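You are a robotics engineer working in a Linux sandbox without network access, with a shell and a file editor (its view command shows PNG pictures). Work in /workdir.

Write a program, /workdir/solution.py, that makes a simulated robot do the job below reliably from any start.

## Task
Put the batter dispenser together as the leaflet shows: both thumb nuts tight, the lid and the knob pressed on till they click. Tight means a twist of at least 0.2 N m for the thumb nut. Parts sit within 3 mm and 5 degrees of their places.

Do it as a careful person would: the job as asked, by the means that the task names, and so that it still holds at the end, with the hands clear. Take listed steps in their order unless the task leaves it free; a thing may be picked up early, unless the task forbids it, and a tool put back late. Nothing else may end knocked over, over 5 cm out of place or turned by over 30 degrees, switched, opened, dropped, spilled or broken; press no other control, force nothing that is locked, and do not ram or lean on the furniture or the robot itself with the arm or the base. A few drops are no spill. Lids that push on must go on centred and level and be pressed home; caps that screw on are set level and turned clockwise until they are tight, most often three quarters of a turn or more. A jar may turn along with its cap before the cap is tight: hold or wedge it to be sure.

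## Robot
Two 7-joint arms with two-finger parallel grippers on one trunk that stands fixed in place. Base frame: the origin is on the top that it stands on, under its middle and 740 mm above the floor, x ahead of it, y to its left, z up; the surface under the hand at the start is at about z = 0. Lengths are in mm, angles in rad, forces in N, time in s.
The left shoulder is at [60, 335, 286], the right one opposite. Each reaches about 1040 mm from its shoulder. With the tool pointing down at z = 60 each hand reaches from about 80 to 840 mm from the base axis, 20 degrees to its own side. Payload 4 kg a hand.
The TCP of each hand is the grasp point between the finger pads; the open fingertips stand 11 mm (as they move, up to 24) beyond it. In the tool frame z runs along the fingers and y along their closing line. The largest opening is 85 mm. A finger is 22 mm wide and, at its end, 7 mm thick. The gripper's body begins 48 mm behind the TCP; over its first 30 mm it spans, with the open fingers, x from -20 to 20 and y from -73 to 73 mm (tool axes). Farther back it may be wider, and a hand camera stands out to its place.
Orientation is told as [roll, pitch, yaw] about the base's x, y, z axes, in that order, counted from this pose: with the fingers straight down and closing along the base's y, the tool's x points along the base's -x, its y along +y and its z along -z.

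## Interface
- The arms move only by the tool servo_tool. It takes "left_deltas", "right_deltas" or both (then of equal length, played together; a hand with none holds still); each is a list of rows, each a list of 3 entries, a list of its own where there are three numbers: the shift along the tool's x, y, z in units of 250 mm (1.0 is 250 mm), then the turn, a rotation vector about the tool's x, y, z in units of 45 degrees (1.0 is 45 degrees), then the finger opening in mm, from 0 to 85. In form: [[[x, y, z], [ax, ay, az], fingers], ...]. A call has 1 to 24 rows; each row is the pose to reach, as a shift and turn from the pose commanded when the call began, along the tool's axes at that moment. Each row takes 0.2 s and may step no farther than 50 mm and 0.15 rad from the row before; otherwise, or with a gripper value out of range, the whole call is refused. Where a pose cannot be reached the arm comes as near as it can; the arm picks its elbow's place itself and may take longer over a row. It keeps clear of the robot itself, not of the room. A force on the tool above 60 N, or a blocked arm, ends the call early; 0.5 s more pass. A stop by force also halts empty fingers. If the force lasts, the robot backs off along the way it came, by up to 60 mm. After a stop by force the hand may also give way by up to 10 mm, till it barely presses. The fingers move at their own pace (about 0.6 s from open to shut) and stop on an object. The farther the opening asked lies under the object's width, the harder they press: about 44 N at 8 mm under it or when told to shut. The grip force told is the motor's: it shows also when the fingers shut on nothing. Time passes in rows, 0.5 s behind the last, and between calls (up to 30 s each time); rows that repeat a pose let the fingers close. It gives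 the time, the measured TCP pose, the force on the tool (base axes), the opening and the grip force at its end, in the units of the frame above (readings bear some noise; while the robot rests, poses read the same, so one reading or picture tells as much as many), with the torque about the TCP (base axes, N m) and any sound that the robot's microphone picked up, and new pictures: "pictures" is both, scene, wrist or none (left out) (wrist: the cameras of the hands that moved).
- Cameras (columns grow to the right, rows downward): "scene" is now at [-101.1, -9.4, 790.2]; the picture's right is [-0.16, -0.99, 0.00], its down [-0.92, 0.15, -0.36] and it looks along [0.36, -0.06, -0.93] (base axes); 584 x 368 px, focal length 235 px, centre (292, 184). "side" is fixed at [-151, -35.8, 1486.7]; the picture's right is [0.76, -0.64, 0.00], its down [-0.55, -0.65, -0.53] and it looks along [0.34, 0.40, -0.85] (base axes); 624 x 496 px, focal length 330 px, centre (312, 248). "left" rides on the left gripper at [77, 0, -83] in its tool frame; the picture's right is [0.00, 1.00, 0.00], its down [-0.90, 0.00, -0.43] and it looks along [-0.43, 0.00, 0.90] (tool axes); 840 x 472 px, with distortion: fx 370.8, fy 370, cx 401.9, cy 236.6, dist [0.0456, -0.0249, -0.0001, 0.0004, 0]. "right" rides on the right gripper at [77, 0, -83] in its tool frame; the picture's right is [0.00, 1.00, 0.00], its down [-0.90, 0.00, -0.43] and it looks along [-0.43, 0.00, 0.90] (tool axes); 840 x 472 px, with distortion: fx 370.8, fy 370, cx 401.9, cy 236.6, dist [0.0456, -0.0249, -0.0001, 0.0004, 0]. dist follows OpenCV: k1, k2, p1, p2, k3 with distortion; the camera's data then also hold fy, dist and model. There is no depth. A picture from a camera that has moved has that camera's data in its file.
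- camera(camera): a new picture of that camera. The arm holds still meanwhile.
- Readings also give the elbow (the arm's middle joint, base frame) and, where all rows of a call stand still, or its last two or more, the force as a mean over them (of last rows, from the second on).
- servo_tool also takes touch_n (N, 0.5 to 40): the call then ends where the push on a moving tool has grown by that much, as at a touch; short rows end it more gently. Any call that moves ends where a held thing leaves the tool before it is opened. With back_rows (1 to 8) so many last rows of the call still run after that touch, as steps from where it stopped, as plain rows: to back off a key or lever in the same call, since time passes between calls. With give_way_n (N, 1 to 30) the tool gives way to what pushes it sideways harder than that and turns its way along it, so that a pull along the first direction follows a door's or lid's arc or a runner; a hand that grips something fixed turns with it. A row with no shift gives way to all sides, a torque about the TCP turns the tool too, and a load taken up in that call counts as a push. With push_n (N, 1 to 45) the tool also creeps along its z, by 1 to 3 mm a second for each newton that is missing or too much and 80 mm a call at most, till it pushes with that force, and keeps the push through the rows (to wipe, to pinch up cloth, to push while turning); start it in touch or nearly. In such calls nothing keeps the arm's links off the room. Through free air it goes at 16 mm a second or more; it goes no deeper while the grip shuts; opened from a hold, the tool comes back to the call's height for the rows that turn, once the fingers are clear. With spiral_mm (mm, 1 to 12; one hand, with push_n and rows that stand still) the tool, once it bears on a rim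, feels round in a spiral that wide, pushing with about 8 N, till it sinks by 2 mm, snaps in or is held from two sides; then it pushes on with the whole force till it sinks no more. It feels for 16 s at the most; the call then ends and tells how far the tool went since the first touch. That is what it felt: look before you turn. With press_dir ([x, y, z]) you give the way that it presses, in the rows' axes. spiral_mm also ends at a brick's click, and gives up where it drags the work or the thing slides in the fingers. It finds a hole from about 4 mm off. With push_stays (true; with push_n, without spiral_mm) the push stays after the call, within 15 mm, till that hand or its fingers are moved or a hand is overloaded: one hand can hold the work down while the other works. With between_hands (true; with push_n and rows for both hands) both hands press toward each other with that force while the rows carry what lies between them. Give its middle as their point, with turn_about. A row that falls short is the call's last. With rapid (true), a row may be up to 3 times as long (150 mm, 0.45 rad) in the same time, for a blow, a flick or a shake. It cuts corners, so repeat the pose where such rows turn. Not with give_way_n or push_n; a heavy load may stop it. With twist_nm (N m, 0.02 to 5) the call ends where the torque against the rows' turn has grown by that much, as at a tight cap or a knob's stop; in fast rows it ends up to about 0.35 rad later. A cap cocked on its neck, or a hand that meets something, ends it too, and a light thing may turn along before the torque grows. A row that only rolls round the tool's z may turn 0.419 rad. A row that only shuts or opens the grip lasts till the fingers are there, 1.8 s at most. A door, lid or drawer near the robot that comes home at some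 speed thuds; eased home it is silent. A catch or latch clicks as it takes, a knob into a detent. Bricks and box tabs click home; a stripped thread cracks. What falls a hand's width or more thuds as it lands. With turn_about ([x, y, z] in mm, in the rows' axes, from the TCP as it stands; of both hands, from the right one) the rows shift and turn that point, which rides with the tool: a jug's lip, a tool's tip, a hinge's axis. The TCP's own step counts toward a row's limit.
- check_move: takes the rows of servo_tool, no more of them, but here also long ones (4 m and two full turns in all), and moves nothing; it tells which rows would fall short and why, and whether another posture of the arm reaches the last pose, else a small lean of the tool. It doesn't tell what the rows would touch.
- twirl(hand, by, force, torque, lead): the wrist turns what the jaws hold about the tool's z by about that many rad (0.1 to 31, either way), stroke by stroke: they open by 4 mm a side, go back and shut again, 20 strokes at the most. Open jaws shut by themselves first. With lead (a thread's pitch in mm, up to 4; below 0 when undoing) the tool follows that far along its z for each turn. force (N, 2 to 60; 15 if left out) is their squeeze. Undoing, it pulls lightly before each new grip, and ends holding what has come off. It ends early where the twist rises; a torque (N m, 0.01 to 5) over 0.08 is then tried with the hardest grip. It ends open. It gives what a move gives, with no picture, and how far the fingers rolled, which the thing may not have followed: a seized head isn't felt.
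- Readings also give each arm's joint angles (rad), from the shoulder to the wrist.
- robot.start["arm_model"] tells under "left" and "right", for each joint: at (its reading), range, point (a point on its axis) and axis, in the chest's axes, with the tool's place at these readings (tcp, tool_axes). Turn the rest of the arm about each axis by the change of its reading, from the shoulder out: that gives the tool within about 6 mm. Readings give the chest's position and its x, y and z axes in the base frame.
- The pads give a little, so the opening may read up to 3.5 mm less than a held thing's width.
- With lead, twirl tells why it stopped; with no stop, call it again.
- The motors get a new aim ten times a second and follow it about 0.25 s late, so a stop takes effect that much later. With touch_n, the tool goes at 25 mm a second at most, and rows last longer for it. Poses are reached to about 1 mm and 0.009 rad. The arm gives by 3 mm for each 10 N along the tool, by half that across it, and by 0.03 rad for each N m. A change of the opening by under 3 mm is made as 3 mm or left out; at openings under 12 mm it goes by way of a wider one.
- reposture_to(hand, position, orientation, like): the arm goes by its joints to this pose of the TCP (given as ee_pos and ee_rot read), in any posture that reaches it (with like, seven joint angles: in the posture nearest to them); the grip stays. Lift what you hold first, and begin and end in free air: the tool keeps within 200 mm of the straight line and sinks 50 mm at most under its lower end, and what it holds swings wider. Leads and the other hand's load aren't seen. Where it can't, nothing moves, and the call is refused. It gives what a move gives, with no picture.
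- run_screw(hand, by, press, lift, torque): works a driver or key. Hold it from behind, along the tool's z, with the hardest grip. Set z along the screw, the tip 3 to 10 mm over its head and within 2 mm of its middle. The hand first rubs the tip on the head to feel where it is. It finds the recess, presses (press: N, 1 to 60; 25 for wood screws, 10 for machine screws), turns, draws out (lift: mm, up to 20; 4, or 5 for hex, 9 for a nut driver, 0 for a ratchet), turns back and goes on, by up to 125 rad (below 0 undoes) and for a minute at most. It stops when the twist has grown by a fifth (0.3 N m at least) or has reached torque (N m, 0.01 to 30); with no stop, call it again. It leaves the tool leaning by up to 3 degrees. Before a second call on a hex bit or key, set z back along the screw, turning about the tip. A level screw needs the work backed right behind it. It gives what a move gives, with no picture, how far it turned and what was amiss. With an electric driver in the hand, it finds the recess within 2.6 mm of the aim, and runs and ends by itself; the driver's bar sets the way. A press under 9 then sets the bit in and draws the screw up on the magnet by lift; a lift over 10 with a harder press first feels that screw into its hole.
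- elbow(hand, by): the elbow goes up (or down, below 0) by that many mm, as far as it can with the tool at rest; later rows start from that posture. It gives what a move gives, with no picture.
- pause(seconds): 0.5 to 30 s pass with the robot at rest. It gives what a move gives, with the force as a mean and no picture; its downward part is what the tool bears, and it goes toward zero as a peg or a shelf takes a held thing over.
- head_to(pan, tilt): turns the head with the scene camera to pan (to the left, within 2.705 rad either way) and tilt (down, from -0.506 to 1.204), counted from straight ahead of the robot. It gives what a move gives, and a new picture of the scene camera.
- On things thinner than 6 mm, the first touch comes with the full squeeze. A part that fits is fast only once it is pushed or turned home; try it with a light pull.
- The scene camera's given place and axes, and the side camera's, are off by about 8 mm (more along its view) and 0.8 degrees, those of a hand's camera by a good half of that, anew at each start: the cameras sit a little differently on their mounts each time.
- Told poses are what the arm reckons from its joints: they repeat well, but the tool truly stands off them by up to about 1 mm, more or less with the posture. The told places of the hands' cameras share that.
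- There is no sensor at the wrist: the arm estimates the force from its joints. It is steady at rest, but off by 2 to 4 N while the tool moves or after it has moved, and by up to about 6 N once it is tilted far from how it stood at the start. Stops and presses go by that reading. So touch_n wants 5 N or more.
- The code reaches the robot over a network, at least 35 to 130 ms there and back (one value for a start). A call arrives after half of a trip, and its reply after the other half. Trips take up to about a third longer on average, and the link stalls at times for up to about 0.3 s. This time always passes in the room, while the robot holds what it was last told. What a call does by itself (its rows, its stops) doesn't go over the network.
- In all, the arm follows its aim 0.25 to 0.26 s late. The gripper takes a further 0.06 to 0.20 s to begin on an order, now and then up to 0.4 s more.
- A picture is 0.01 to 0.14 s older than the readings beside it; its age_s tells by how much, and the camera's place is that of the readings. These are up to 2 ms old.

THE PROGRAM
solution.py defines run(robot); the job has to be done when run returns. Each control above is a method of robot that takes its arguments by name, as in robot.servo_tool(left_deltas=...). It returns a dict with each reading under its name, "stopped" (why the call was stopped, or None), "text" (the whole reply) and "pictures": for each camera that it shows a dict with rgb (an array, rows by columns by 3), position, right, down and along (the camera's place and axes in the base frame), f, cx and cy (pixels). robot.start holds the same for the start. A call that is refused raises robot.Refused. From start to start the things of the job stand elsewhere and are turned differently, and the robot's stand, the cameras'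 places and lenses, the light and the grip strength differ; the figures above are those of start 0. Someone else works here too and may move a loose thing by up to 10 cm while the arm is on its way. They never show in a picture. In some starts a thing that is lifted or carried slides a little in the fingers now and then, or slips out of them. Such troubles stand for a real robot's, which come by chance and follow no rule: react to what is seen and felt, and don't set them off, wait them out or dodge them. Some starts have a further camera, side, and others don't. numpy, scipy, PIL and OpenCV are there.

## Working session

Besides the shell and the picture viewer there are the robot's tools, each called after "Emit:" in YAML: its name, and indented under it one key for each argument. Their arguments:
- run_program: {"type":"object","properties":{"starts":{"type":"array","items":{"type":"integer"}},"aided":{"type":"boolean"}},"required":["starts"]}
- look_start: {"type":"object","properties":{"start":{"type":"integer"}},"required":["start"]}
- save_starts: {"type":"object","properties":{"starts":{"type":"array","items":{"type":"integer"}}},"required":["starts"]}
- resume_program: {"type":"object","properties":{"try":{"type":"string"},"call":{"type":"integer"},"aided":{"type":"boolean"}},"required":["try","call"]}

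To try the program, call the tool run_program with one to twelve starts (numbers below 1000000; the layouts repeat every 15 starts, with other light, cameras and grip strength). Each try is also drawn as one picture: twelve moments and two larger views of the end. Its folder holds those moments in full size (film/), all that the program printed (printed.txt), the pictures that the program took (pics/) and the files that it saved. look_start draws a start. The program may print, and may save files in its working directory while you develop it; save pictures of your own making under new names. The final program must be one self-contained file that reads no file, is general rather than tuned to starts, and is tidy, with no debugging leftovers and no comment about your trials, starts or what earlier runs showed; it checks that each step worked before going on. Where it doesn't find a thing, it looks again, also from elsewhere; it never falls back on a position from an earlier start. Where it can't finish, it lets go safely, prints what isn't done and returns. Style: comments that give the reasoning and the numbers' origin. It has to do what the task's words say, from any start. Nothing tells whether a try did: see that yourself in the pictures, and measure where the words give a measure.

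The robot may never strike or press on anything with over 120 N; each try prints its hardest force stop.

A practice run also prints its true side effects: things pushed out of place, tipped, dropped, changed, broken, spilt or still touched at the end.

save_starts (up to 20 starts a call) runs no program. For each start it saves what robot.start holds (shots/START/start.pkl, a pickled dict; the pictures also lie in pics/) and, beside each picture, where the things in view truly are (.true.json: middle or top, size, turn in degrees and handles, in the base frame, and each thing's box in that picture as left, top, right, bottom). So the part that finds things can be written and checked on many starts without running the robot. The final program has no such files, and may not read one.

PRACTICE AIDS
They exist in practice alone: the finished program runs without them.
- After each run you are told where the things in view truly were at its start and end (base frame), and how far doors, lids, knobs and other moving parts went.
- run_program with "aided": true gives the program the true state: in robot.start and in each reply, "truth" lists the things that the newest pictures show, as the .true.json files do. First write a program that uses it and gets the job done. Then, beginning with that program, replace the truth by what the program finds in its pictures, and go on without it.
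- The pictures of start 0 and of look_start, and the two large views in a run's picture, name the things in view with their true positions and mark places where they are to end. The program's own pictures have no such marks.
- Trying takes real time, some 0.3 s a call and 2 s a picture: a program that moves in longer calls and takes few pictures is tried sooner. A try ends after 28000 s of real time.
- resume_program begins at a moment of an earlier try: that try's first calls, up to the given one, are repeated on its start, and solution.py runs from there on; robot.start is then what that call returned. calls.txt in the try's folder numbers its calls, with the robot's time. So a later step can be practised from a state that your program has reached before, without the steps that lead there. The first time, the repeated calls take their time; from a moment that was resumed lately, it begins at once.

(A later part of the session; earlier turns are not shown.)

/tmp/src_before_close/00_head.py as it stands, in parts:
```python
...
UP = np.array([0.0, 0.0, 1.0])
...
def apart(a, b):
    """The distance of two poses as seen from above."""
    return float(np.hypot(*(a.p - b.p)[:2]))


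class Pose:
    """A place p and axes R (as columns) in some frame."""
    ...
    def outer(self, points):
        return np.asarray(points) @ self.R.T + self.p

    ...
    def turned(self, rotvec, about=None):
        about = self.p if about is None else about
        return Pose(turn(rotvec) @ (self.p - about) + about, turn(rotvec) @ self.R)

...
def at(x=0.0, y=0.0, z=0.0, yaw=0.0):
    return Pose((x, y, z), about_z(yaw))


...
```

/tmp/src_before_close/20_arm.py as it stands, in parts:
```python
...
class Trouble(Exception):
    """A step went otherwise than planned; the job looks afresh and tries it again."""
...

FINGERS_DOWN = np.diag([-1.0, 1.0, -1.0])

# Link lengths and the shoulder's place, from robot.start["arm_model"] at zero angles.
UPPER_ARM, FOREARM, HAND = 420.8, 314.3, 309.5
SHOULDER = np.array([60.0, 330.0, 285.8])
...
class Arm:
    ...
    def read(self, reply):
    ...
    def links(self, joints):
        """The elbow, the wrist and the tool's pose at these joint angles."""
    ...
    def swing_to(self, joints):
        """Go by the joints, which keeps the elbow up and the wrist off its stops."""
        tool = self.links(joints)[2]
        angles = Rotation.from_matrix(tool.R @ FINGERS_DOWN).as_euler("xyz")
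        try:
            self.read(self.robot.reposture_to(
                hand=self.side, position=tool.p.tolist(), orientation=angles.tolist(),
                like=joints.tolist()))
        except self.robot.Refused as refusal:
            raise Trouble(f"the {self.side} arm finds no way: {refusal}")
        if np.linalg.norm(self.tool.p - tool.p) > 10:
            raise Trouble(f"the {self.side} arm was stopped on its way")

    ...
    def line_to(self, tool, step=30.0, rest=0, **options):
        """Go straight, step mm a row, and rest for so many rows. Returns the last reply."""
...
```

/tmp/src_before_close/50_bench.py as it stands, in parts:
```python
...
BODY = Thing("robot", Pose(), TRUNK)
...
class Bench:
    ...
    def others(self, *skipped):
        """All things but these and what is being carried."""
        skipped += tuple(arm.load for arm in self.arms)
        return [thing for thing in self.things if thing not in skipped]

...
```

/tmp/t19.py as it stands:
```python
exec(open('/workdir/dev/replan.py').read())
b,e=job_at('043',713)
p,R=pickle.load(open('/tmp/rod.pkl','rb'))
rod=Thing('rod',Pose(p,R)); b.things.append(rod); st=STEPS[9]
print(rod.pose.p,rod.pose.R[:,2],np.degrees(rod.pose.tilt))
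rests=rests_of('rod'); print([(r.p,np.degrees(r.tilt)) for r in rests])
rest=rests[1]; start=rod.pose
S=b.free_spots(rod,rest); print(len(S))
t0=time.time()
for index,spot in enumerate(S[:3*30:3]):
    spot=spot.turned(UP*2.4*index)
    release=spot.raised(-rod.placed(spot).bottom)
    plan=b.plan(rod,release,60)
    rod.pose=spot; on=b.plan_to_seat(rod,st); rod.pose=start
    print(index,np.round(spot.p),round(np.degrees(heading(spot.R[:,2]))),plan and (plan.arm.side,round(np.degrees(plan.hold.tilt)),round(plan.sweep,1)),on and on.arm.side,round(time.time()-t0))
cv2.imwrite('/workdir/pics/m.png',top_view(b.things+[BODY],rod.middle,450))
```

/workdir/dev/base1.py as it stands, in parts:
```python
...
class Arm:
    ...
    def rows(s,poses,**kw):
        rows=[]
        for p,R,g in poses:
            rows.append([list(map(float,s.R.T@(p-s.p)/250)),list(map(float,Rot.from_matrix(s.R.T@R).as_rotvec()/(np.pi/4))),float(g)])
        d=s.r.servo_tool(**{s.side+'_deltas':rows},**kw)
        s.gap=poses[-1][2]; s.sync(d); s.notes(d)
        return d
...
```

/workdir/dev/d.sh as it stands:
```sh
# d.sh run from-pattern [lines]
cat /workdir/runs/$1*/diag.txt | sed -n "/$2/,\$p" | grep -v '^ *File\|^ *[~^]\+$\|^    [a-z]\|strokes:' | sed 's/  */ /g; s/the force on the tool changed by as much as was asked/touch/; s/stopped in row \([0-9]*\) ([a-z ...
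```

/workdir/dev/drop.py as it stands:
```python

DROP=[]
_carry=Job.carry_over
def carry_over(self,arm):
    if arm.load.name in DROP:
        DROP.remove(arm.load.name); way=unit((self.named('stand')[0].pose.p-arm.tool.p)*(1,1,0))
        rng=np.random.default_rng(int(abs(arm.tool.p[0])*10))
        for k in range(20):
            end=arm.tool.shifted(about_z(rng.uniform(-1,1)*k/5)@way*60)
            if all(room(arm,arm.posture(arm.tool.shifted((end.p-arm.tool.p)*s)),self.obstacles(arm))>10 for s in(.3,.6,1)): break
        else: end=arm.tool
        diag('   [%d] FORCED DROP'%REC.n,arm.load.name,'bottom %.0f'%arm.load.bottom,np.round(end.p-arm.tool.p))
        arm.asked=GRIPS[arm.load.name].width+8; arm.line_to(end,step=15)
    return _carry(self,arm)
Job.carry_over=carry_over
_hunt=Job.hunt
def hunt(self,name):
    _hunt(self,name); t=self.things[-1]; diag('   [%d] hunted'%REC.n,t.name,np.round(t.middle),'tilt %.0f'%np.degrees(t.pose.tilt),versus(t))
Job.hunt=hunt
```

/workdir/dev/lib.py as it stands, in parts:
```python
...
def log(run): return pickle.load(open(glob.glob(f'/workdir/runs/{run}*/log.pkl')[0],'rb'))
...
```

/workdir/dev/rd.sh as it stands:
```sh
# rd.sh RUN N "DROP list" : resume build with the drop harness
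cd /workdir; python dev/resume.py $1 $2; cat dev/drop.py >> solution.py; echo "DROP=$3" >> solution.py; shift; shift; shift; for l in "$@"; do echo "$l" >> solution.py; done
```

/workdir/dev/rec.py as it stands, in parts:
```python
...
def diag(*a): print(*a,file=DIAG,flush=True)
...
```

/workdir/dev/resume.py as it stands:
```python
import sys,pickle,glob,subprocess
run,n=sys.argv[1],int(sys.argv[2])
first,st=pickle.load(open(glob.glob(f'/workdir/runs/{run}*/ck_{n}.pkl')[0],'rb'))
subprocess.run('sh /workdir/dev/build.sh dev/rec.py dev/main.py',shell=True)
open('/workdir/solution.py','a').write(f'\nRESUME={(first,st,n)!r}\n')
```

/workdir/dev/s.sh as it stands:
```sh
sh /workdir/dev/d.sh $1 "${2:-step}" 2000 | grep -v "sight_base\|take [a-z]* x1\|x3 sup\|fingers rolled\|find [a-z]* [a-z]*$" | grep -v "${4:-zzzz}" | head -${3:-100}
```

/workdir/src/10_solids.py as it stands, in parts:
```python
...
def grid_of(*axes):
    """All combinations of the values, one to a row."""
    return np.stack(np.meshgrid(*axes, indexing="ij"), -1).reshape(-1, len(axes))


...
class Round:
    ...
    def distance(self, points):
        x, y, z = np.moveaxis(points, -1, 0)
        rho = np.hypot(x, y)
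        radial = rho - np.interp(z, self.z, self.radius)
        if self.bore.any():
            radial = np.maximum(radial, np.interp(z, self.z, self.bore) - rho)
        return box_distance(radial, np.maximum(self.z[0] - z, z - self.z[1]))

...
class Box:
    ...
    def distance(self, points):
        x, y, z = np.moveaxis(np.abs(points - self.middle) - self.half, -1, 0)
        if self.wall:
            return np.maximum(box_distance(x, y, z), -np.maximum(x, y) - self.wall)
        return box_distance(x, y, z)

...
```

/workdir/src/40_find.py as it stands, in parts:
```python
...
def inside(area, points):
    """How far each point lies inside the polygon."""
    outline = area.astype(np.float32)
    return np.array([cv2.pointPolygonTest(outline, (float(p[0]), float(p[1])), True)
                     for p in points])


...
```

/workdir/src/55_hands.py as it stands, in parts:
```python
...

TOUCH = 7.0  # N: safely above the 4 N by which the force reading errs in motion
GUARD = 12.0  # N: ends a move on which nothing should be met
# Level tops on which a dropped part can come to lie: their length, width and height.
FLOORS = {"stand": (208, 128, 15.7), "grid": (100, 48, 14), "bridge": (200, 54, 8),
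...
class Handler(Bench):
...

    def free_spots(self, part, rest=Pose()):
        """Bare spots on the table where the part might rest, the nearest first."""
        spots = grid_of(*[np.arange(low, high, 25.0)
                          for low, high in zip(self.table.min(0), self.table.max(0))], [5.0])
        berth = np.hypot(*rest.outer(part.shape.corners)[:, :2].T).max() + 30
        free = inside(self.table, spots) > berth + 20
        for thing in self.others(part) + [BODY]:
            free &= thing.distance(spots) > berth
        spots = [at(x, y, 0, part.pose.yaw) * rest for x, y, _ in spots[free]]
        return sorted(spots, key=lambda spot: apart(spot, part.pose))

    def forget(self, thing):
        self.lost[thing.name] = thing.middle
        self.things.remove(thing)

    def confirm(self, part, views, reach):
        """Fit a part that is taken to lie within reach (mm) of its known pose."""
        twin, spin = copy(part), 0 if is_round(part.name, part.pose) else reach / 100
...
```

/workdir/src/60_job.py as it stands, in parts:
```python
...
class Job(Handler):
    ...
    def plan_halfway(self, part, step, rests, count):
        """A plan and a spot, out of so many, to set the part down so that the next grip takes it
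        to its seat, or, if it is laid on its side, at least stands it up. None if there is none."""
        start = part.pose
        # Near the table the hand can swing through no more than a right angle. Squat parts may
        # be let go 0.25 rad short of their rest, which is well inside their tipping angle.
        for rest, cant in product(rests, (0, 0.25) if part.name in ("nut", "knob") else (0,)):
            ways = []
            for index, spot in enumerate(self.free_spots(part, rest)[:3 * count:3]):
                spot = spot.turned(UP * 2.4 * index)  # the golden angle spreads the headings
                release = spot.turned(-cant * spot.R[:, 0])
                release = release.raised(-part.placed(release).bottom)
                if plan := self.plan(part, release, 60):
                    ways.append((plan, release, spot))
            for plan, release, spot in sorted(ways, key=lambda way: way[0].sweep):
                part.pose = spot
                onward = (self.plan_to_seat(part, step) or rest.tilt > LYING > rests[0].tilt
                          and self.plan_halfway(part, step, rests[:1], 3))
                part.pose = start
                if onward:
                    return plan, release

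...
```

```bash
cd /workdir; python - <<'E'
import re
p='src/55_hands.py'; s=open(p).read()
a=s.index('    def free_spots'); b=s.index('    def forget')
s=s[:a]+'''    def free_spots(self, part, rest=Pose()):
        """Bare spots on the table where the part might rest, the nearest first."""
        cells = grid_of(*[np.arange(low, high, 25.0)
                          for low, high in zip(self.table.min(0), self.table.max(0))], [0.0])
        # The golden angle spreads the headings.
        spots = [at(*cell, 2.4 * index) * rest for index, cell in enumerate(cells)]
        corners = part.shape.corners
        axis = np.linspace(0, UP * corners[:, 2].max(), 4)
        points = np.vstack([spot.outer(axis) for spot in spots]) * (1, 1, 0) + 5 * UP
        berth = np.hypot(*corners[:, :2].T).max() + 30
        free = inside(self.table, points) > berth + 20
        for thing in self.others(part) + [BODY]:
            free[free] = thing.distance(points[free]) > berth
        spots = [spot for spot, along in zip(spots, free.reshape(-1, 4)) if along.all()]
        return sorted(spots, key=lambda spot: apart(spot, part.pose))

'''+s[b:]
open(p,'w').write(s)
p='src/60_job.py'; s=open(p).read()
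s=s.replace('''            for index, spot in enumerate(self.free_spots(part, rest)[:3 * count:3]):
                spot = spot.turned(UP * 2.4 * index)  # the golden angle spreads the headings
''','''            for spot in self.free_spots(part, rest)[:3 * count:3]:
''')
open(p,'w').write(s)
E
sed -i 's/    spot=spot.turned(UP\*2.4\*index)//' /tmp/t19.py; grep -n "def inside" -A10 src/40_find.py; grep -n "def distance" -A12 src/10_solids.py | head -60; python /tmp/t19.py
```

```text
42:def inside(area, points):
43-    """How far each point lies inside the polygon."""
44-    outline = area.astype(np.float32)
45-    return np.array([cv2.pointPolygonTest(outline, (float(p[0]), float(p[1])), True)
46-                     for p in points])
47-
48-
49-class Chart:
50-    """A grid of square cells over an area, onto which pictures are thrown."""
51-
52-    def __init__(self, area, border, cell):
36:    def distance(self, points):
37-        x, y, z = np.moveaxis(points, -1, 0)
38-        rho = np.hypot(x, y)
39-        radial = rho - np.interp(z, self.z, self.radius)
40-        if self.bore.any():
41-            radial = np.maximum(radial, np.interp(z, self.z, self.bore) - rho)
42-        return box_distance(radial, np.maximum(self.z[0] - z, z - self.z[1]))
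43-
44-    def edges(self, eye, spacing):
45-        found = [circle_samples(r, z, spacing)
46-                 for radii in (self.radius, self.bore) for r, z in zip(radii, self.z) if r > 0]
47-        # The outline of the mantle lies where the line of sight grazes it.
48-        slope = (self.radius[1] - self.radius[0]) / (self.z[1] - self.z[0])
--
72:    def distance(self, points):
73-        x, y, z = np.moveaxis(np.abs(points - self.middle) - self.half, -1, 0)
74-        if self.wall:
75-            return np.maximum(box_distance(x, y, z), -np.maximum(x, y) - self.wall)
76-        return box_distance(x, y, z)
77-
78-    def edges(self, eye, spacing):
79-        top, foot = np.split(self.corners(), 2)
80-        loops = [top, foot]
81-        if self.wall:
82-            loops.append(top - np.sign(top) * (self.wall, self.wall, 0))
83-        found = [line_samples(loop[i - 1], loop[i], spacing) for loop in loops for i in range(4)]
84-        return found + [line_samples(a, b, spacing) for a, b in zip(foot, top)]
--
104:    def distance(self, points):
105-        return np.minimum.reduce([s.distance(s.place.inner(points)) for s in self.solids])
106-
107-    @lru_cache(maxsize=64)
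108-    def skin(self, spacing):
109-        """Points all over the outside, at most spacing apart."""
110-        return np.vstack([solid.place.outer(solid.skin(spacing)) for solid in self.solids])
111-
112-    def edges(self, eye, spacing):
113-        """Points on the edges seen from eye, hidden or not, and the edges' directions."""
114-        found = [(s.place, np.vstack(s.edges(s.place.inner(eye), spacing))) for s in self.solids]
115-        found += [(place, circle_samples(radius, 0, spacing)) for radius, place in self.holes]
116-        return (np.vstack([place.outer(rows[:, :3]) for place, rows in found]),
--
145:    def distance(self, points):
146-        return self.shape.distance(self.pose.inner(points))
147-
148-    def placed(self, pose):
149-        """A like thing at another pose."""
150-        twin = copy(self)
151-        twin.pose = pose
152-        return twin
153-
154-    @property
155-    def bottom(self):
156-        return self.pose.outer(self.shape.corners)[:, 2].min()
157-
[371.09 -30.67   1.94] [-0.41  0.91  0.07] 85.83673704100384
[(array([0., 0., 0.]), np.float64(0.0)), (array([0.  , 0.  , 3.49]), np.float64(86.69813432556501))]
181
0 [230.  22.   3.] 118 ('left', 90, np.float64(1.4)) right 4
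1 [205.  22.   3.] 115 ('left', 90, np.float64(1.6)) right 5
2 [180. -53.   3.] 60 ('left', 90, np.float64(1.4)) None 6
3 [205.  97.   3.] 168 ('right', 90, np.float64(1.0)) right 8
4 [155.  22.   3.] 109 ('right', 90, np.float64(1.5)) right 10
5 [180.  97.   3.] 165 ('right', 90, np.float64(0.9)) None 11
6 [130. -78.   3.] -84 ('left', 74, np.float64(4.8)) None 12
7 [155.  97.   3.] 162 ('right', 90, np.float64(0.9)) None 14
8 [ 155. -178.    3.] 89 ('left', 90, np.float64(0.9)) right 15
9 [280. 222.   3.] 144 ('right', 90, np.float64(1.8)) None 16
10 [ 180. -228.    3.] 177 ('left', 90, np.float64(3.2)) None 17
11 [ 130. -178.    3.] 86 ('left', 90, np.float64(0.9)) right 19
12 [555. 197.   3.] 40 ('left', 90, np.float64(3.3)) left 19
13 [105.  97.   3.] 156 ('right', 90, np.float64(0.8)) None 20
14 [ 105. -178.    3.] 83 ('left', 90, np.float64(0.9)) None 21
15 [ 155. -253.    3.] 36 ('left', 90, np.float64(2.4)) left 23
16 [80. 97.  3.] 152 ('right', 90, np.float64(0.9)) None 24
17 [205. 247.   3.] -87 ('right', 90, np.float64(3.6)) left 26
18 [ 130. -253.    3.] 33 None left 27
19 [55. 72.  3.] 12 None left 28
20 [55. 97.  3.] 149 ('right', 90, np.float64(1.1)) None 29
21 [ 105. -253.    3.] 30 None left 30
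22 [ 80. 172.   3.] -155 ('right', 90, np.float64(1.9)) left 31
23 [130. 247.   3.] -96 ('right', 74, np.float64(4.6)) None 32
24 [   5. -128.    3.] -14 ('left', 90, np.float64(2.4)) left 32
25 [ 55. 197.   3.] -21 ('right', 90, np.float64(4.5)) right 33
26 [ -20. -128.    3.] -17 ('left', 90, np.float64(2.5)) left 34
27 [-20.  97.   3.] 140 None None 35
28 [  5. 172.   3.] -164 ('right', 74, np.float64(2.2)) left 36
29 [ -45. -128.    3.] -20 ('left', 90, np.float64(2.6)) left 36
```

```bash
cd /workdir; sed -n 1,200p dev/rec.py | head -70; grep -n "no way" runs/043_start104/printed.txt | head; python - <<'E'
exec(open('/workdir/dev/lib.py').read())
for e in log('043'):
    if 368<=e['n']<=390:
        print(e['n'],e.get('tag'),e.get('call') or e.get('name'),{k:np.round(v,2).tolist() for k,v in e.get('args',{}).items() if k in('position','like','orientation')}, np.round(e.get('left_joint angles',0),2))
print(log('043')[5].keys())
E
```

```text
# ---- development recorder
import pickle, time, traceback, sys, base64
DIAG=open('diag.txt','w')
def diag(*a): print(*a,file=DIAG,flush=True)
TRUE_NAMES={'dispenser stand':'stand','drip tray':'tray','drip grid':'grid','bridge plate':'bridge','nozzle':'nozzle','seal ring':'ring','hopper':'hopper','strainer':'strainer','valve rod':'rod','spring':'spring','thumb nut':'nut','hopper lid':'lid','lift knob':'knob','leaflet':'leaflet','drying block':'block','wooden rest':'rest'}
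class Recorder:
    def __init__(s, robot):
        s._r=robot; s.start=robot.start; s.Refused=robot.Refused; s.log=[]; s.n=0; s.last=dict(robot.start); s.truth=[]; s.tag=''
    def __getattr__(s,name):
        f=getattr(s._r,name)
        def call(**kw):
            s.n+=1
            d=f(**kw)
            if d.get('pictures'): s.truth=d.get('truth') or []
            s.last.update({k:v for k,v in d.items() if k not in('pictures','truth')})
            side='left' if 'left_deltas' in kw or kw.get('hand')=='left' else 'right'
            for l in d['text'].split('\n'):
                if not l.startswith(('t:','left_','right_','chest','head pan','left joints','right joints','truth')) and l.strip():
                    diag('   [%d] NOTE'%s.n,l.split('; the commanded')[0][:200],'| z',d[side+'_ee_pos'][2],'F',d[side+'_contact_force'],'M',d[side+'_moment'],'gap',d[side+'_finger_gap'])
            for cam,p in (d.get('pictures') or {}).items():
                q=dict(p); q['png']=cv2.imencode('.png',q.pop('rgb'))[1]
                job=s.__dict__.get('job')
                s.log.append(dict(n=s.n,cam=cam,pic=q,truth=d.get('truth'),tag=s.tag,state=job and state_of(job),read={k:v for k,v in s.last.items() if k not in('pictures','text','arm_model','truth')}))
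            return d
        return call
    def save(s): pickle.dump(s.log,open('log.pkl','wb'))
def state_of(job):
    T=[t for t in job.things if t is not UNKNOWN]
    return dict(things=[(t.name,t.pose.p.tolist(),t.pose.R.tolist(),t.loose) for t in T],built=[T.index(t) for t in job.built if t in T],table=None if job.table is None else job.table.tolist(),
        mounts={a.side:a.mount.tolist() for a in job.arms},tuned=[a.side for a in job.tuned],busy=job.busy and job.busy.side,load={a.side:T.index(a.load) for a in job.arms if a.load in T})
def restore(job,st):
    job.things=[]
    for n,p,R,l in st['things']:
        job.things.append(Thing(n,Pose(p,R))); job.things[-1].loose=l
    job.built=[job.things[i] for i in st['built']]; job.table=np.array(st['table'])
    for a in job.arms:
        a.mount[:]=st['mounts'][a.side]
        if a.side in st['tuned']: job.tuned.append(a)
        if a.side==st['busy']: job.busy=a
1:nut: the left arm finds no way: it found no way there; nothing moved; trying again
2:nut: the left arm finds no way: it found no way there; nothing moved; trying again
368 take None {} 0
369 take None {} 0
382 recover None {} 0
388 take None {} 0
389 take None {} 0
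390 take None {} 0
dict_keys(['n', 'cam', 'pic', 'truth', 'tag', 'state', 'read'])
```

```bash
cd /workdir; grep -n "\[3[6-9][0-9]\]" runs/043_start104/diag.txt | cut -c1-220 | head -50; ls runs/043_start104; grep -n "^ *3[6-9][0-9]\|^ *[7-9][0-9] " runs/043_start104/calls.txt | cut -c1-260 | head -5; tail -3 runs/043_start104/calls.txt | cut -c1-300
```

```text
248:   [363] identify nut x2 sup 0.62 moved [ 0.4 -0.2  0.8] [0.  0.  4.3] at [607.1 249.6  13. ] tilt 90.0 err [-0.7 -1.1  1. ] truetilt 90
249:   [363] identify nut x2 sup 0.62/0.60 moved [0.  0.  0.2] [0.  0.  0.1] at [607.1 249.6  13.2] tilt 90.0 err [-0.6 -1.   1.2] truetilt 90
250:   [363] identify nut x2 sup 0.62 moved [-0.   0.   0.1] [ 0.2 -0.1  0. ] at [607.1 249.7  13.3] tilt 90.2 err [-0.6 -1.   1.2] truetilt 90
251:   [363] identify nut x2 sup 0.37 moved [-0.2 -0.7 -0.5] [ 0. -0.  3.] at [592.7 243.7   6. ] tilt 53.6 err [-3.8 -2.5 -0.7] truetilt 90
252:   [363] identify nut x2 sup 0.40/0.43 moved [-0.2  0.2 -0.3] [ 0.  -0.   1.6] at [592.5 243.8   5.7] tilt 53.6 err [-4.  -2.3 -0.9] truetilt 90
253:   [363] identify nut x2 sup 0.40 moved [-0.2  0.1 -0.5] [-0.2  0.5  0.5] at [592.2 243.8   5.3] tilt 54.0 err [-4.2 -2.2 -1.4] truetilt 90
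254:   [363] identify nut x2 sup 0.42 moved [0.1 0.4 0.2] [-0.   0.   0.8] at [594.3 245.8   6.8] tilt 53.6 err [-3.2 -2.   0.1] truetilt 90
255:   [363] identify nut x2 sup 0.42/0.42 moved [-0.  -0.   0.2] [ 0.  -0.   0.6] at [594.2 245.7   7. ] tilt 53.6 err [-3.3 -2.   0.3] truetilt 90
256:   [363] identify nut x2 sup 0.43 moved [ 0.  -0.   0.2] [0.6 0.7 0. ] at [594.2 245.8   7.3] tilt 54.6 err [-3.2 -2.   0.5] truetilt 90
257:   [363] identify nut x2 sup 0.46 moved [0.6 0.5 0.7] [0.  0.  4.4] at [594.8 229.7  12.9] tilt 90.0 err [-3.4 -5.7  0.9] truetilt 90
258:   [363] identify nut x2 sup 0.46/0.46 moved [0.  0.1 0.2] [ 0.  -0.   0.1] at [594.9 229.7  13.1] tilt 90.0 err [-3.4 -5.6  1.1] truetilt 90
259:   [363] identify nut x2 sup 0.47 moved [0. 0. 0.] [ 0.4 -0.2  0. ] at [594.9 229.8  13.1] tilt 89.6 err [-3.4 -5.6  1.2] truetilt 90
260:   [363] identify nut x2 sup 0.34 moved [ 0.3 -0.2 -0.4] [ 0.  -0.  -1.1] at [605.  248.    6.1] tilt 53.6 err [-1.1 -1.6 -0.5] truetilt 90
261:   [363] identify nut x2 sup 0.35/0.38 moved [-0.  -0.  -0.2] [-0.  -0.   1.1] at [604.8 248.    5.9] tilt 53.6 err [-1.1 -1.6 -0.8] truetilt 90
262:   [363] identify nut x2 sup 0.35 moved [-0.1 -0.1 -0.2] [-1.   0.8  0.4] at [604.6 247.8   5.5] tilt 52.4 err [-1.3 -1.7 -1. ] truetilt 90
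263:   [363] identify nut x2 sup 0.38 moved [-0.1 -0.4 -0.7] [-0.  -0.  -7.8] at [592.5 243.2   5.8] tilt 53.6 err [-3.7 -2.2 -0.8] truetilt 90
264:   [363] identify nut x2 sup 0.39/0.41 moved [-0.3  0.  -0.4] [ 0.  -0.  -1.1] at [592.3 243.4   5.4] tilt 53.6 err [-3.9 -2.2 -1.3] truetilt 90
265:   [363] identify nut x2 sup 0.41 moved [-0.7 -0.3 -1.1] [ 0.6  0.3 -0.5] at [591.6 243.2   4.4] tilt 54.1 err [-4.6 -2.5 -2.3] truetilt 90
266:   [363] identify nut x2 sup 0.41 moved [-0.1 -0.7 -0.7] [-0.  0. -1.] at [610.1 234.5   5.8] tilt 53.6 err [ 0.8 -4.8 -0.8] truetilt 90
267:   [363] identify nut x2 sup 0.42/0.45 moved [-0.2  0.2 -0.6] [-0.  -0.  -0.2] at [609.8 234.7   5.2] tilt 53.6 err [ 0.6 -4.6 -1.4] truetilt 90
268:   [363] identify nut x2 sup 0.43 moved [-0.1  0.2 -0.7] [0.3 0.2 0.2] at [609.7 234.9   4.4] tilt 53.3 err [ 0.5 -4.4 -2.2] truetilt 90
269:   [363] identify nut x2 sup 0.36 moved [ 0.2  0.2 -0.2] [-0.   0.  -2.5] at [607.3 235.    6.3] tilt 53.6 err [-0.9 -2.9 -0.4] truetilt 90
270:   [363] identify nut x2 sup 0.37/0.42 moved [-0.1  0.  -0.1] [ 0.   0.  -0.4] at [607.1 235.    6.2] tilt 53.6 err [-1.  -2.9 -0.5] truetilt 90
271:   [363] identify nut x2 sup 0.37 moved [-0.2  0.1 -0.1] [ 0.4  0.8 -0.4] at [606.8 235.    6. ] tilt 52.8 err [-1.3 -2.8 -0.6] truetilt 90
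272:   [363] identify nut x2 sup 0.35 moved [ 0.1  0.6 -0.4] [-0.  0. -6.] at [592.3 241.7   6.1] tilt 53.6 err [-3.5 -2.  -0.5] truetilt 90
273:   [363] identify nut x2 sup 0.37/0.43 moved [0.1 0.1 0. ] [ 0.   0.  -1.4] at [592.5 242.1   6.2] tilt 53.6 err [-3.3 -1.9 -0.5] truetilt 90
274:   [363] identify nut x2 sup 0.38 moved [-0.1  0.1 -0. ] [ 0.1  0.5 -0.1] at [592.3 242.1   6.2] tilt 54.1 err [-3.5 -1.8 -0.5] truetilt 90
275:   [363] identify nut x2 sup 0.42 moved [-1.4 -0.2  0.1] [ 0.   0.  11.3] at [594.5 246.1   6.6] tilt 53.6 err [-3.2 -1.8 -0.1] truetilt 90
276:   [363] identify nut x2 sup 0.42/0.43 moved [-0.  -0.1  0.1] [0.  0.  0.9] at [594.3 246.    6.7] tilt 53.6 err [-3.3 -1.9  0.1] truetilt 90
277:   [363] identify nut x2 sup 0.43 moved [-0.  -0.   0.2] [0.4 0.8 0.3] at [594.2 246.    7. ] tilt 54.5 err [-3.3 -1.9  0.2] truetilt 90
278:   [363] identify nut x2 sup 0.31 moved [-0.7 -0.7 -0.2] [  0.   -0.  -10.6] at [593.7 235.    6.3] tilt 53.6 err [-3.5 -3.6 -0.4] truetilt 90
279:   [363] identify nut x2 sup 0.31/0.34 moved [ 0.  -0.1  0.1] [ 0.   0.  -1.5] at [593.6 235.    6.4] tilt 53.6 err [-3.5 -3.8 -0.3] truetilt 90
280:   [363] identify nut x2 sup 0.32 moved [-0.4  0.8 -1.7] [ 0.3 -0.6  0.2] at [593.3 235.7   4.6] tilt 53.0 err [-4. -3. -2.] truetilt 90
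281:   [363] identify nut x2 sup 0.37 moved [-0.2 -0.  -0.1] [-0.  -0.  -0.8] at [591.3 245.1  12.1] tilt 90.0 err [-3.6 -1.6  0.1] truetilt 90
282:   [363] identify nut x2 sup 0.37/0.38 moved [-0.1  0.1 -0.1] [-0.  -0.  -0.7] at [591.2 245.3  12. ] tilt 90.0 err [-3.6 -1.6 -0. ] truetilt 90
283:   [363] identify nut x2 sup 0.38 moved [-0.5  0.1 -0.6] [ 0.4  0.9 -1.6] at [590.9 245.6  11.5] tilt 91.0 err [-4.1 -1.5 -0.6] truetilt 90
284:   [363] identify nut x2 sup 0.42 moved [ 0.1 -0.  -0.5] [-0.  -0.   3.5] at [591.4 246.2  11.6] tilt 90.0 err [-4.  -1.6 -0.4] truetilt 90
285:   [363] identify nut x2 sup 0.41/0.40 moved [-0.1  0.1 -0.3] [-0.   0.  -0.2] at [591.3 246.3  11.4] tilt 90.0 err [-4.1 -1.6 -0.6] truetilt 90
286:   [363] identify nut x2 sup 0.43 moved [-0.1  0.2 -0.3] [ 0.4  0.7 -0.3] at [591.2 246.5  11.2] tilt 90.8 err [-4.2 -1.4 -1. ] truetilt 90
287:   [363] identify nut x2 sup 0.34 moved [-1.1 -0.9 -0.3] [0. 0. 0.] at [601.3 240.3  -0.3]  err [-1.7 -2.7 -3.3] truetilt 90
288:   [363] identify nut x2 sup 0.35/0.42 moved [-0.2  0.1 -0.3] [0. 0. 0.] at [601.1 240.3  -0.6]  err [-1.9 -2.7 -3.6] truetilt 90
289:   [363] identify nut x2 sup 0.34 moved [ 0.1  0.4 -0.8] [0. 0. 0.] at [601.2 240.7  -1.4]  err [-1.8 -2.3 -4.4] truetilt 90
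290:   [363] identify nut x2 sup 0.35 moved [-0.3 -0.1 -0.5] [ 0.   0.  -1.9] at [592.  238.2   6. ] tilt 53.6 err [-3.9 -3.5 -0.6] truetilt 90
291:   [363] identify nut x2 sup 0.37/0.39 moved [-0.2 -0.3 -0.5] [-0.   0.   0.3] at [591.8 237.9   5.5] tilt 53.6 err [-4.1 -3.8 -1.1] truetilt 90
292:   [363] identify nut x2 sup 0.39 moved [-0.1  0.  -0.4] [ 0.1 -0.7  0.1] at [591.7 237.9   5.1] tilt 52.9 err [-4.2 -3.8 -1.5] truetilt 90
293:   [363] identify nut x2 sup 0.37 moved [ 0.8 -0.5 -0.3] [-0.  -0.  -0.5] at [606.2 234.3   6.3] tilt 53.6 err [-1.  -2.8 -0.4] truetilt 90
294:   [363] identify nut x2 sup 0.39/0.37 moved [-0.2 -0.2 -0.5] [-0.  -0.  -0.4] at [605.9 234.    5.8] tilt 53.6 err [-1.2 -3.  -0.9] truetilt 90
295:   [363] identify nut x2 sup 0.40 moved [-0.2  0.  -0.4] [ 0.1  0.4 -0.4] at [605.7 234.    5.4] tilt 53.3 err [-1.4 -3.  -1.3] truetilt 90
296:   [363] identify nut x2 sup 0.28 moved [-0.2 -0.4  0.3] [-0.  -0.   0.2] at [594.7 236.9  12.4] tilt 90.0 err [ 0.3 -8.8  0.4] truetilt 90
297:   [363] identify nut x2 sup 0.29/0.30 moved [-0.3 -0.   0.1] [ 0.   0.  -1.1] at [594.5 237.1  12.5] tilt 90.0 err [ 0.  -8.8  0.5] truetilt 90
calls.txt
ck_289.pkl
ck_386.pkl
ck_438.pkl
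ck_454.pkl
ck_497.pkl
ck_513.pkl
ck_570.pkl
ck_586.pkl
ck_625.pkl
ck_646.pkl
ck_691.pkl
ck_703.pkl
ck_715.pkl
ck_727.pkl
ck_741.pkl
ck_756.pkl
ck_770.pkl
ck_780.pkl
diag.txt
film
film.png
log.pkl
pics
printed.txt
solution.py
70:70 193.0 s servo_tool
71:71 194.6 s servo_tool
72:72 196.2 s servo_tool
73:73 197.7 s servo_tool
74:74 198.8 s servo_tool
784 2078.6 s servo_tool
785 2087.2 s servo_tool
786 2088.8 s servo_tool
```

```bash
cd /workdir; sh dev/s.sh 043 "\[36[4-9]" 28 "identify" | cut -c1-200; sed -n 368,388p runs/043_start104/calls.txt | tr '\n' ';'; python - <<'E'
exec(open('/workdir/dev/lib.py').read())
np.set_printoptions(suppress=True,precision=2,linewidth=200)
for e in log('043'):
    if 366<=e['n']<=390:
        print(e['n'],e['tag'],np.array(e['read']['left_joint angles']),np.array(e['read']['left_ee_pos']),np.array(e['read']['left_ee_rot']))
E
```

```text
 [368] confirm nut x2 sup 0.64/0.67 moved [0 0.7 -1.1] [0 0 -0.4] at [607.1 250.3 12.2] tilt 90.2 err [-0.7 -0.3 0.2] truetilt 90
 [374] took nut left lean 59 gap 23.9
 [378] recover raised Trouble: the left arm finds no way: it found no way there; nothing moved
 [382] check_load nut x1 sup 0.60/0.62 moved [-0.1 0.3 -0.6] [0 0.1 0 ] at [604.9 247.4 66.2] tilt 53.5 err [0.8 -0.8 -0.4] truetilt 54
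== step 4 nut call 386 t 993 real 146
 [389] confirm nut x2 sup 0.56/0.61 moved [-0.5 -0.2 1.1] [0 0 -1.4] at [604.4 246.4 7.7] tilt 53.6 err [-0.6 -0.6 1 ] truetilt 50
 [395] took nut left lean 46 gap 23.9
 [400] check_load nut x1 sup 0.54/0.62 moved [1.1 0.3 -1 ] [0 0 0] at [605.5 270.6 59 ] err [0.5 -0.4 0 ] truetilt 1
 [409] confirm nut x2 sup 0.57/0.55 moved [-1.1 -0.7 0.1] [0 0 0] at [603.9 271 0.1] err [-0.1 -1 0.1]
 [416] took nut left lean 0 gap 23.9
 [422] check_load nut x1 sup 0.56/0.59 moved [-0.1 0.4 -1.1] [0 0 -0] at [350.7 160.8 128.7] err [-1.3 -0.2 -0.3] truetilt 1
 [423] check_load nut x1 sup 0.59/0.58 moved [0 0.1 -0.1] [0 0 -0] at [310.4 72.5 127.5] err [-0.6 -0.4 -0.5]
 [426] check_load nut x1 sup 0.60/0.61 moved [0.1 0 0 ] [0 0 -0] at [330.1 119.2 98.9] err [-1 0.2 -0.1] truetilt 1
 [431] NOTE r5: touch | z 123.6 F [-1.6, 1.2, 1.8] gap 23.9
 [431] set in, over seat by [0.1 0.2 7.4]
 [434] NOTE stopped: the twist at the wrist rose to the torque asked for | z 117.0 F [0.3, -0.7, 0.5] gap 36.4
 [438] confirm nut x2 sup 0.51/0.52 moved [-0.2 -0.8 0.6] [0 0 0] at [329.6 118.6 86.6] err [-1.4 -0.4 0.6]
== step 5 nozzle call 438 t 1253 real 292
 [444] confirm nozzle x2 sup 0.56/0.58 moved [0.4 1.8 0.1] [0 0 0] at [68.1 -100.1 0.1] err [-0.9 0.9 0.1]
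 [450] took nozzle left lean 0 gap 27.6
 [451] FORCED DROP nozzle bottom 32 [59 10 0]
== step 5 nozzle call 454 t 1276 real 303
 [465] hunted nozzle [72 -101 30] tilt 0 err [-1.4 0.1 0.5]
 [468] confirm nozzle x2 sup 0.55/0.56 moved [0.1 0.2 0.2] [0 0 0] at [71.7 -100.7 0.6] err [-1.3 0.3 0.6]
 [474] took nozzle left lean 0 gap 27.3
 [483] check_load nozzle x1 sup 0.53/0.55 moved [-0.2 0.4 -1.4] [0 0.1 0 ] at [353.1 145.4 128.4] err [-0.8 -0.7 0.4]
 [484] check_load nozzle x1 sup 0.55/0.56 moved [0 0.1 0 ] [0 0 0] at [397 222.3 126.9] err [-1 -0.5 -0.1]
 [487] check_load nozzle x1 sup 0.53/0.53 moved [0 0 -0] [0 0 -0] at [388.5 176.2 90.3] err [-0.6 -0.7 0.3]
368 957.9 s servo_tool;369 959.5 s servo_tool;370 962.0 s servo_tool;371 962.8 s servo_tool;372 963.7 s servo_tool;373 964.5 s servo_tool;374 965.7 s servo_tool;375 967.1 s servo_tool;376 968.5 s servo_tool;377 970.8 s servo_tool;378 984.2 s reposture_to;379 985.1 s reposture_to;380 986.1 s servo_tool;381 987.0 s servo_tool;382 989.8 s servo_tool;383 990.9 s servo_tool;384 992.7 s servo_tool;385 1003.8 s servo_tool;386 1005.3 s servo_tool;387 1006.9 s servo_tool;388 1008.2 s servo_tool;367 take [ 0.59  0.69 -0.    1.79  0.76  0.84  0.96] [526.6 205.5  95.9] [-0.   -0.54  1.01]
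368 take [ 0.57  0.85 -0.04  1.43  0.69  1.02  1.1 ] [602.6 157.6  94.4] [ 0.01 -0.55  1.02]
369 take [0.52 0.82 0.01 1.64 0.78 0.82 1.02] [584.2 213.3  64.5] [-0.01 -0.55  1.02]
382 recover [ 0.19  0.82  0.05  1.33 -0.    1.08 -2.73] [598.9 250.9  93.3] [-0.    0.1  -0.56]
388 take [ 0.15  0.6  -0.02  1.79 -0.07  0.62 -2.69] [542.1 233.2  95.8] [ 0.   -0.14 -0.56]
389 take [-0.04  0.68 -0.06  1.63 -0.06  0.72 -2.54] [592.1 308.5  95.5] [-0.   -0.14 -0.56]
390 take [ 0.07  0.72 -0.04  1.66 -0.07  0.64 -2.6 ] [586.1 257.6  66.8] [-0.   -0.14 -0.59]
```

```bash
cd /workdir; python - <<'E'
p='src/20_arm.py'; s=open(p).read()
s=s.replace('''        except self.robot.Refused as refusal:
            raise Trouble(f"the {self.side} arm finds no way: {refusal}")
''','''        except self.robot.Refused:
            # That call wants free air at both ends. Near the table, go the same way in slow rows.
            pieces = int(np.abs(joints - self.joints).max() / 0.3) + 1
            for between in np.linspace(self.joints, joints, pieces + 1)[1:]:
                if self.line_to(self.links(between)[2], touch_n=GUARD)["stopped"]:
                    break
''')
s=s.replace('''FINGERS_DOWN = np.diag([-1.0, 1.0, -1.0])
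''','''FINGERS_DOWN = np.diag([-1.0, 1.0, -1.0])
TOUCH = 7.0  # N: safely above the 4 N by which the force reading errs in motion
GUARD = 12.0  # N: ends a move on which nothing should be met
''')
s=s.replace('''        if np.linalg.norm(self.tool.p - tool.p) > 10:
            raise''','''        if self.stopped or np.linalg.norm(self.tool.p - tool.p) > 10:
            raise''') if 0 else s
open(p,'w').write(s)
p='src/55_hands.py'; s=open(p).read()
s=s.replace('''TOUCH = 7.0  # N: safely above the 4 N by which the force reading errs in motion
GUARD = 12.0  # N: ends a move on which nothing should be met
''','')
open(p,'w').write(s)
p='dev/rec.py'; s=open(p).read()
s=s.replace('''            s.n+=1
            d=f(**kw)
''','''            try: d=f(**kw)
            except s.Refused as e: diag('   [%d] REFUSED'%s.n,name,str(e)[:150]); raise
            s.n+=1
''')
open(p,'w').write(s)
E
sh dev/s.sh 043 "== step 9" 12 "identify\|check_load\|confirm\|find " | cut -c1-200; sed -n 686,704p runs/043_start104/calls.txt | tr '\n' ';'; grep "== step" runs/043_start104/diag.txt | tail -9
```

```text
== step 9 rod call 691 t 1710 real 572
 [699] took rod left lean 0 gap 6.8
 [700] FORCED DROP rod bottom 45 [25 54 0]
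== step 9 rod call 703 t 1728 real 583
 [713] <lambda> rod x2 sup 0.14 moved [0 0 1.8] [0 0 0] at [378.3 -45.1 2.1] tilt 86.7 err [17.1 -43.2 -2.5] truetilt 87
 [713] <lambda> rod x2 sup 0.14 moved [0 0 2.1] [0 0 0] at [376.7 -42.1 2.3] tilt 86.7 err [15.6 -40.2 -2.3] truetilt 87
 [713] <lambda> rod x2 sup 0.14 moved [0 0 -0.4] [0 0 0] at [376.5 -41.6 2.3] tilt 86.7 err [15.3 -39.7 -2.3] truetilt 87
 [713] <lambda> rod x2 sup 0.22 moved [0 0 2] [0 0 0] at [374 -36.9 2.7] tilt 86.7 err [12.9 -35 -1.9] truetilt 87
 [713] <lambda> rod x2 sup 0.30 moved [0 0 1] [0 0 0] at [373.1 -35.1 2.8] tilt 86.7 err [12 -33.2 -1.8] truetilt 87
 [713] <lambda> rod x2 sup 0.37 moved [0 0 2.7] [0 0 0] at [371 -31 3] tilt 86.7 err [9.8 -29.1 -1.6] truetilt 87
 [713] <lambda> rod x2 sup 0.37 moved [0 0 -0.3] [0 0 0] at [370.9 -30.9 3 ] tilt 86.7 err [9.8 -29 -1.6] truetilt 87
 [713] <lambda> rod x2 sup 0.32 moved [0 0 0.6] [0 0 0] at [369.1 -27.5 3.3] tilt 86.7 err [8 -25.6 -1.3] truetilt 87
686 1704.3 s servo_tool;687 1706.6 s servo_tool;688 1708.1 s servo_tool;689 1710.0 s servo_tool;690 1712.8 s servo_tool;691 1714.4 s servo_tool;692 1716.0 s servo_tool;693 1718.8 s servo_tool;694 1719.6 s servo_tool;695 1720.4 s servo_tool;696 1721.2 s servo_tool;697 1722.5 s servo_tool;698 1724.3 s servo_tool;699 1725.7 s servo_tool;700 1726.7 s servo_tool;701 1727.8 s servo_tool;702 1730.6 s servo_tool;703 1731.7 s reposture_to;704 1734.7 s reposture_to;== step 8 strainer call 646 t 1631 real 525
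== step 9 rod call 691 t 1710 real 572
== step 9 rod call 703 t 1728 real 583
== step 9 rod call 715 t 1770 real 619
== step 9 rod call 727 t 1828 real 676
== step 9 rod call 741 t 1872 real 714
== step 9 rod call 756 t 1966 real 809
== step 9 rod call 770 t 2030 real 867
== step 9 rod call 780 t 2069 real 902
```

```bash
cd /workdir; sh dev/rd.sh 043 703 "['spring','lid','knob']"; tail -c 300 solution.py
```

```text
arm.line_to(end,step=15)
    return _carry(self,arm)
Job.carry_over=carry_over
_hunt=Job.hunt
def hunt(self,name):
    _hunt(self,name); t=self.things[-1]; diag('   [%d] hunted'%REC.n,t.name,np.round(t.middle),'tilt %.0f'%np.degrees(t.pose.tilt),versus(t))
Job.hunt=hunt
DROP=['spring','lid','knob']
```

Emit:
resume_program:
  try: "043_start104"
  call: 701
  aided: true

```text
start 104: the program ran to its end; ended at 2063 s after 141 calls; force stops 0; side effects: none; picture: runs/044_start104/film.png
truly, at the start (base frame, mm): dispenser stand middle [389.0, 177.0, 48.0], turned 45.0 degrees; drip tray middle [576.0, 188.0, 9.0], turned 64.0 degrees; drip grid middle [676.0, 365.0, 14.0], turned 47.0 degrees; bridge plate middle [551.0, 398.0, 18.0], turned 38.0 degrees; nozzle middle [69.0, -101.0, 30.0], turned -20.0 degrees; seal ring middle [732.0, 235.0, 4.0], turned -111.0 degrees; hopper middle [165.0, 101.0, 50.0], turned -63.0 degrees; strainer middle [152.0, -173.0, 14.0], turned 157.0 degrees; valve rod middle [299.0, -16.0, 72.0], turned 51.0 degrees; thumb nut middle [297.0, 73.0, 9.0], turned 32.0 degrees; thumb nut middle [576.0, 65.0, 9.0], turned -55.0 degrees; hopper lid middle [446.0, 5.0, 17.0], turned -27.0 degrees; lift knob middle [795.0, 361.0, 14.0], turned 159.0 degrees; leaflet middle [389.0, 502.0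, 133.0], turned 42.0 degrees; drying block middle [271.0, -51.0, 15.0], turned 51.0 degrees; wooden rest middle [551.0, 398.0, 7.0], turned 38.0 degrees
truly, at the end (base frame, mm): dispenser stand middle [388.0, 177.0, 48.0], turned 45.0 degrees; drip tray middle [389.0, 177.0, 25.0], turned 45.0 degrees; drip grid middle [388.0, 178.0, 34.0], turned 44.0 degrees; bridge plate middle [388.0, 177.0, 82.0], turned 44.0 degrees; nozzle middle [388.0, 177.0, 90.0], turned 44.0 degrees; seal ring middle [388.0, 177.0, 100.0], turned -61.0 degrees; hopper middle [388.0, 177.0, 154.0], turned -80.0 degrees; strainer middle [387.0, 177.0, 168.0], turned 177.0 degrees; valve rod middle [388.0, 178.0, 178.0], turned 45.0 degrees; spring middle [106.0, 40.0, 7.0], turned 109.0 degrees; thumb nut middle [447.0, 235.0, 95.0], turned 128.0 degrees; thumb nut middle [330.0, 119.0, 95.0], turned 90.0 degrees; hopper lid middle [446.0, 5.0, 17.0], turned -27.0 degrees; lift knob middle [795.0, 361.0, 14.0], turned 159.0 degrees; drying block middle [271.0, -51.0, 15.0], turned 51.0 degrees; leaflet middle [389.0, 502.0, 133.0], turned 42.0 degrees
rod: it left the fingers; trying again
spring: it left the fingers; trying again
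spring: the right arm fell short; trying again
spring: no clear way for the right arm; trying again
spring: the right arm fell short; trying again
spring: no clear way for the right arm; trying again
spring: the right arm fell short; trying again
spring: no clear way for the right arm; trying again
FAILED after 10 Trouble('no clear way for the right arm')
real 211 cpu 78 MB 186
```

```bash
cd /workdir; sh dev/s.sh 044 "== step 9" 75 "identify\|lambda\|find \|NOTE heard\|ident" | cut -c1-230
```

```text
== step 9 rod call 703 t 1728 real 0
 [718] hunted rod [291 50 8] tilt 87 err [-0.2 -0.4 0.5] truetilt 87
 [723] confirm rod x2 sup 0.55/0.57 moved [0.1 -0.2 0.6] [0 0 0.1] at [342.6 -0.5 5.4] tilt 87.0 err [-0.1 -0.5 1.1] truetilt 87
 [729] took rod right lean 74 gap 7.3
 [731] NOTE stopped (right hand): the held thing left the tool | z 113.8 F [0.0, -1.1, 2.3] gap 0.0
 [731] set_in raised Slipped: it left the fingers
== step 9 rod call 733 t 1800 real 47
 [749] hunted rod [274 51 8] tilt 87 err [-0.1 -0.4 -0.1] truetilt 87
 [761] confirm rod x2 sup 0.57/0.55 moved [1.2 -0.3 0.8] [0 0 0.2] at [332.3 6.8 4.4] tilt 86.6 err [1.1 -0.7 0.7] truetilt 87
 [765] took rod right lean 74 gap 6.8
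 [769] REFUSED reposture_to it found no way there; nothing moved
 [773] REFUSED reposture_to it found no way there; nothing moved
 [778] check_load rod x1 sup 0.46/0.52 moved [0 0.2 -0.7] [0.1 0.1 0 ] at [272.2 187.4 228.3] err [-2 -4 -0.7] truetilt 5
 [781] check_load rod x1 sup 0.48/0.61 moved [-9 -0.6 3.7] [-0.5 9.4 0 ] at [463 97.4 233.2] tilt 9.2 err [2.4 3.3 2.3] truetilt 4
 [784] check_load rod x1 sup 0.42/0.62 moved [5.1 0.3 -1 ] [0.1 -4.8 0 ] at [381.6 167.3 185.8] tilt 4.7 err [-0.2 -0.7 0.6] truetilt 5
 [791] set in, over seat by [-0.6 0.1 0.5]
 [798] confirm rod x2 sup 0.63/0.63 moved [0.8 0.4 -0.3] [0 0 0] at [388 177 105.7] err [0 -1 -0.3]
== step 10 spring call 798 t 1964 real 141
 [804] confirm spring x2 sup 0.87/0.89 moved [1 -0.5 0.2] [0 0 0] at [86.3 32.1 0.2] err [0.3 -0.9 0.2]
 [810] took spring right lean 20 gap 14.8
 [811] FORCED DROP spring bottom 32 [54 26 0]
== step 10 spring call 814 t 1990 real 155
 [821] hunted spring [106 40 6] tilt 85 err [0.2 -0.5 -1 ] truetilt 90
 [824] confirm spring x2 sup 0.51/0.74 moved [1.2 -0.3 2.8] [-31.9 -8.5 5.9] at [122.3 44.8 6.6] tilt 82.1 err [1.4 -0.7 1.8] truetilt 90
 [826] NOTE right hand out of reach, approached as far as the arm can: row 3 (row 3: joint 6 at its end (1 is at the shoulder); short by 13.0 mm and 0.105 rad) | z 59.0 F
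 [826] take raised Trouble: the right arm fell short
== step 10 spring call 828 t 2026 real 179
 [829] take raised Trouble: no clear way for the right arm
 [831] NOTE right hand out of reach, approached as far as the arm can: row 1 (row 1: joint 6 at its end (1 is at the shoulder); short by 3.0 mm and 0.017 rad) | z 70.6 F 
 [831] recover raised Trouble: the right arm fell short
== step 10 spring call 833 t 2037 real 188
 [834] take raised Trouble: no clear way for the right arm
 [836] NOTE right hand out of reach, approached as far as the arm can: row 1 (row 1: joint 6 at its end (1 is at the shoulder); short by 4.0 mm and 0.017 rad) | z 81.9 F 
 [836] recover raised Trouble: the right arm fell short
== step 10 spring call 838 t 2048 real 196
 [839] take raised Trouble: no clear way for the right arm
== step 10 spring call 841 t 2057 real 204
 [842] take raised Trouble: no clear way for the right arm
Traceback (most recent call last):
<run_path>.Trouble: no clear way for the right arm
```

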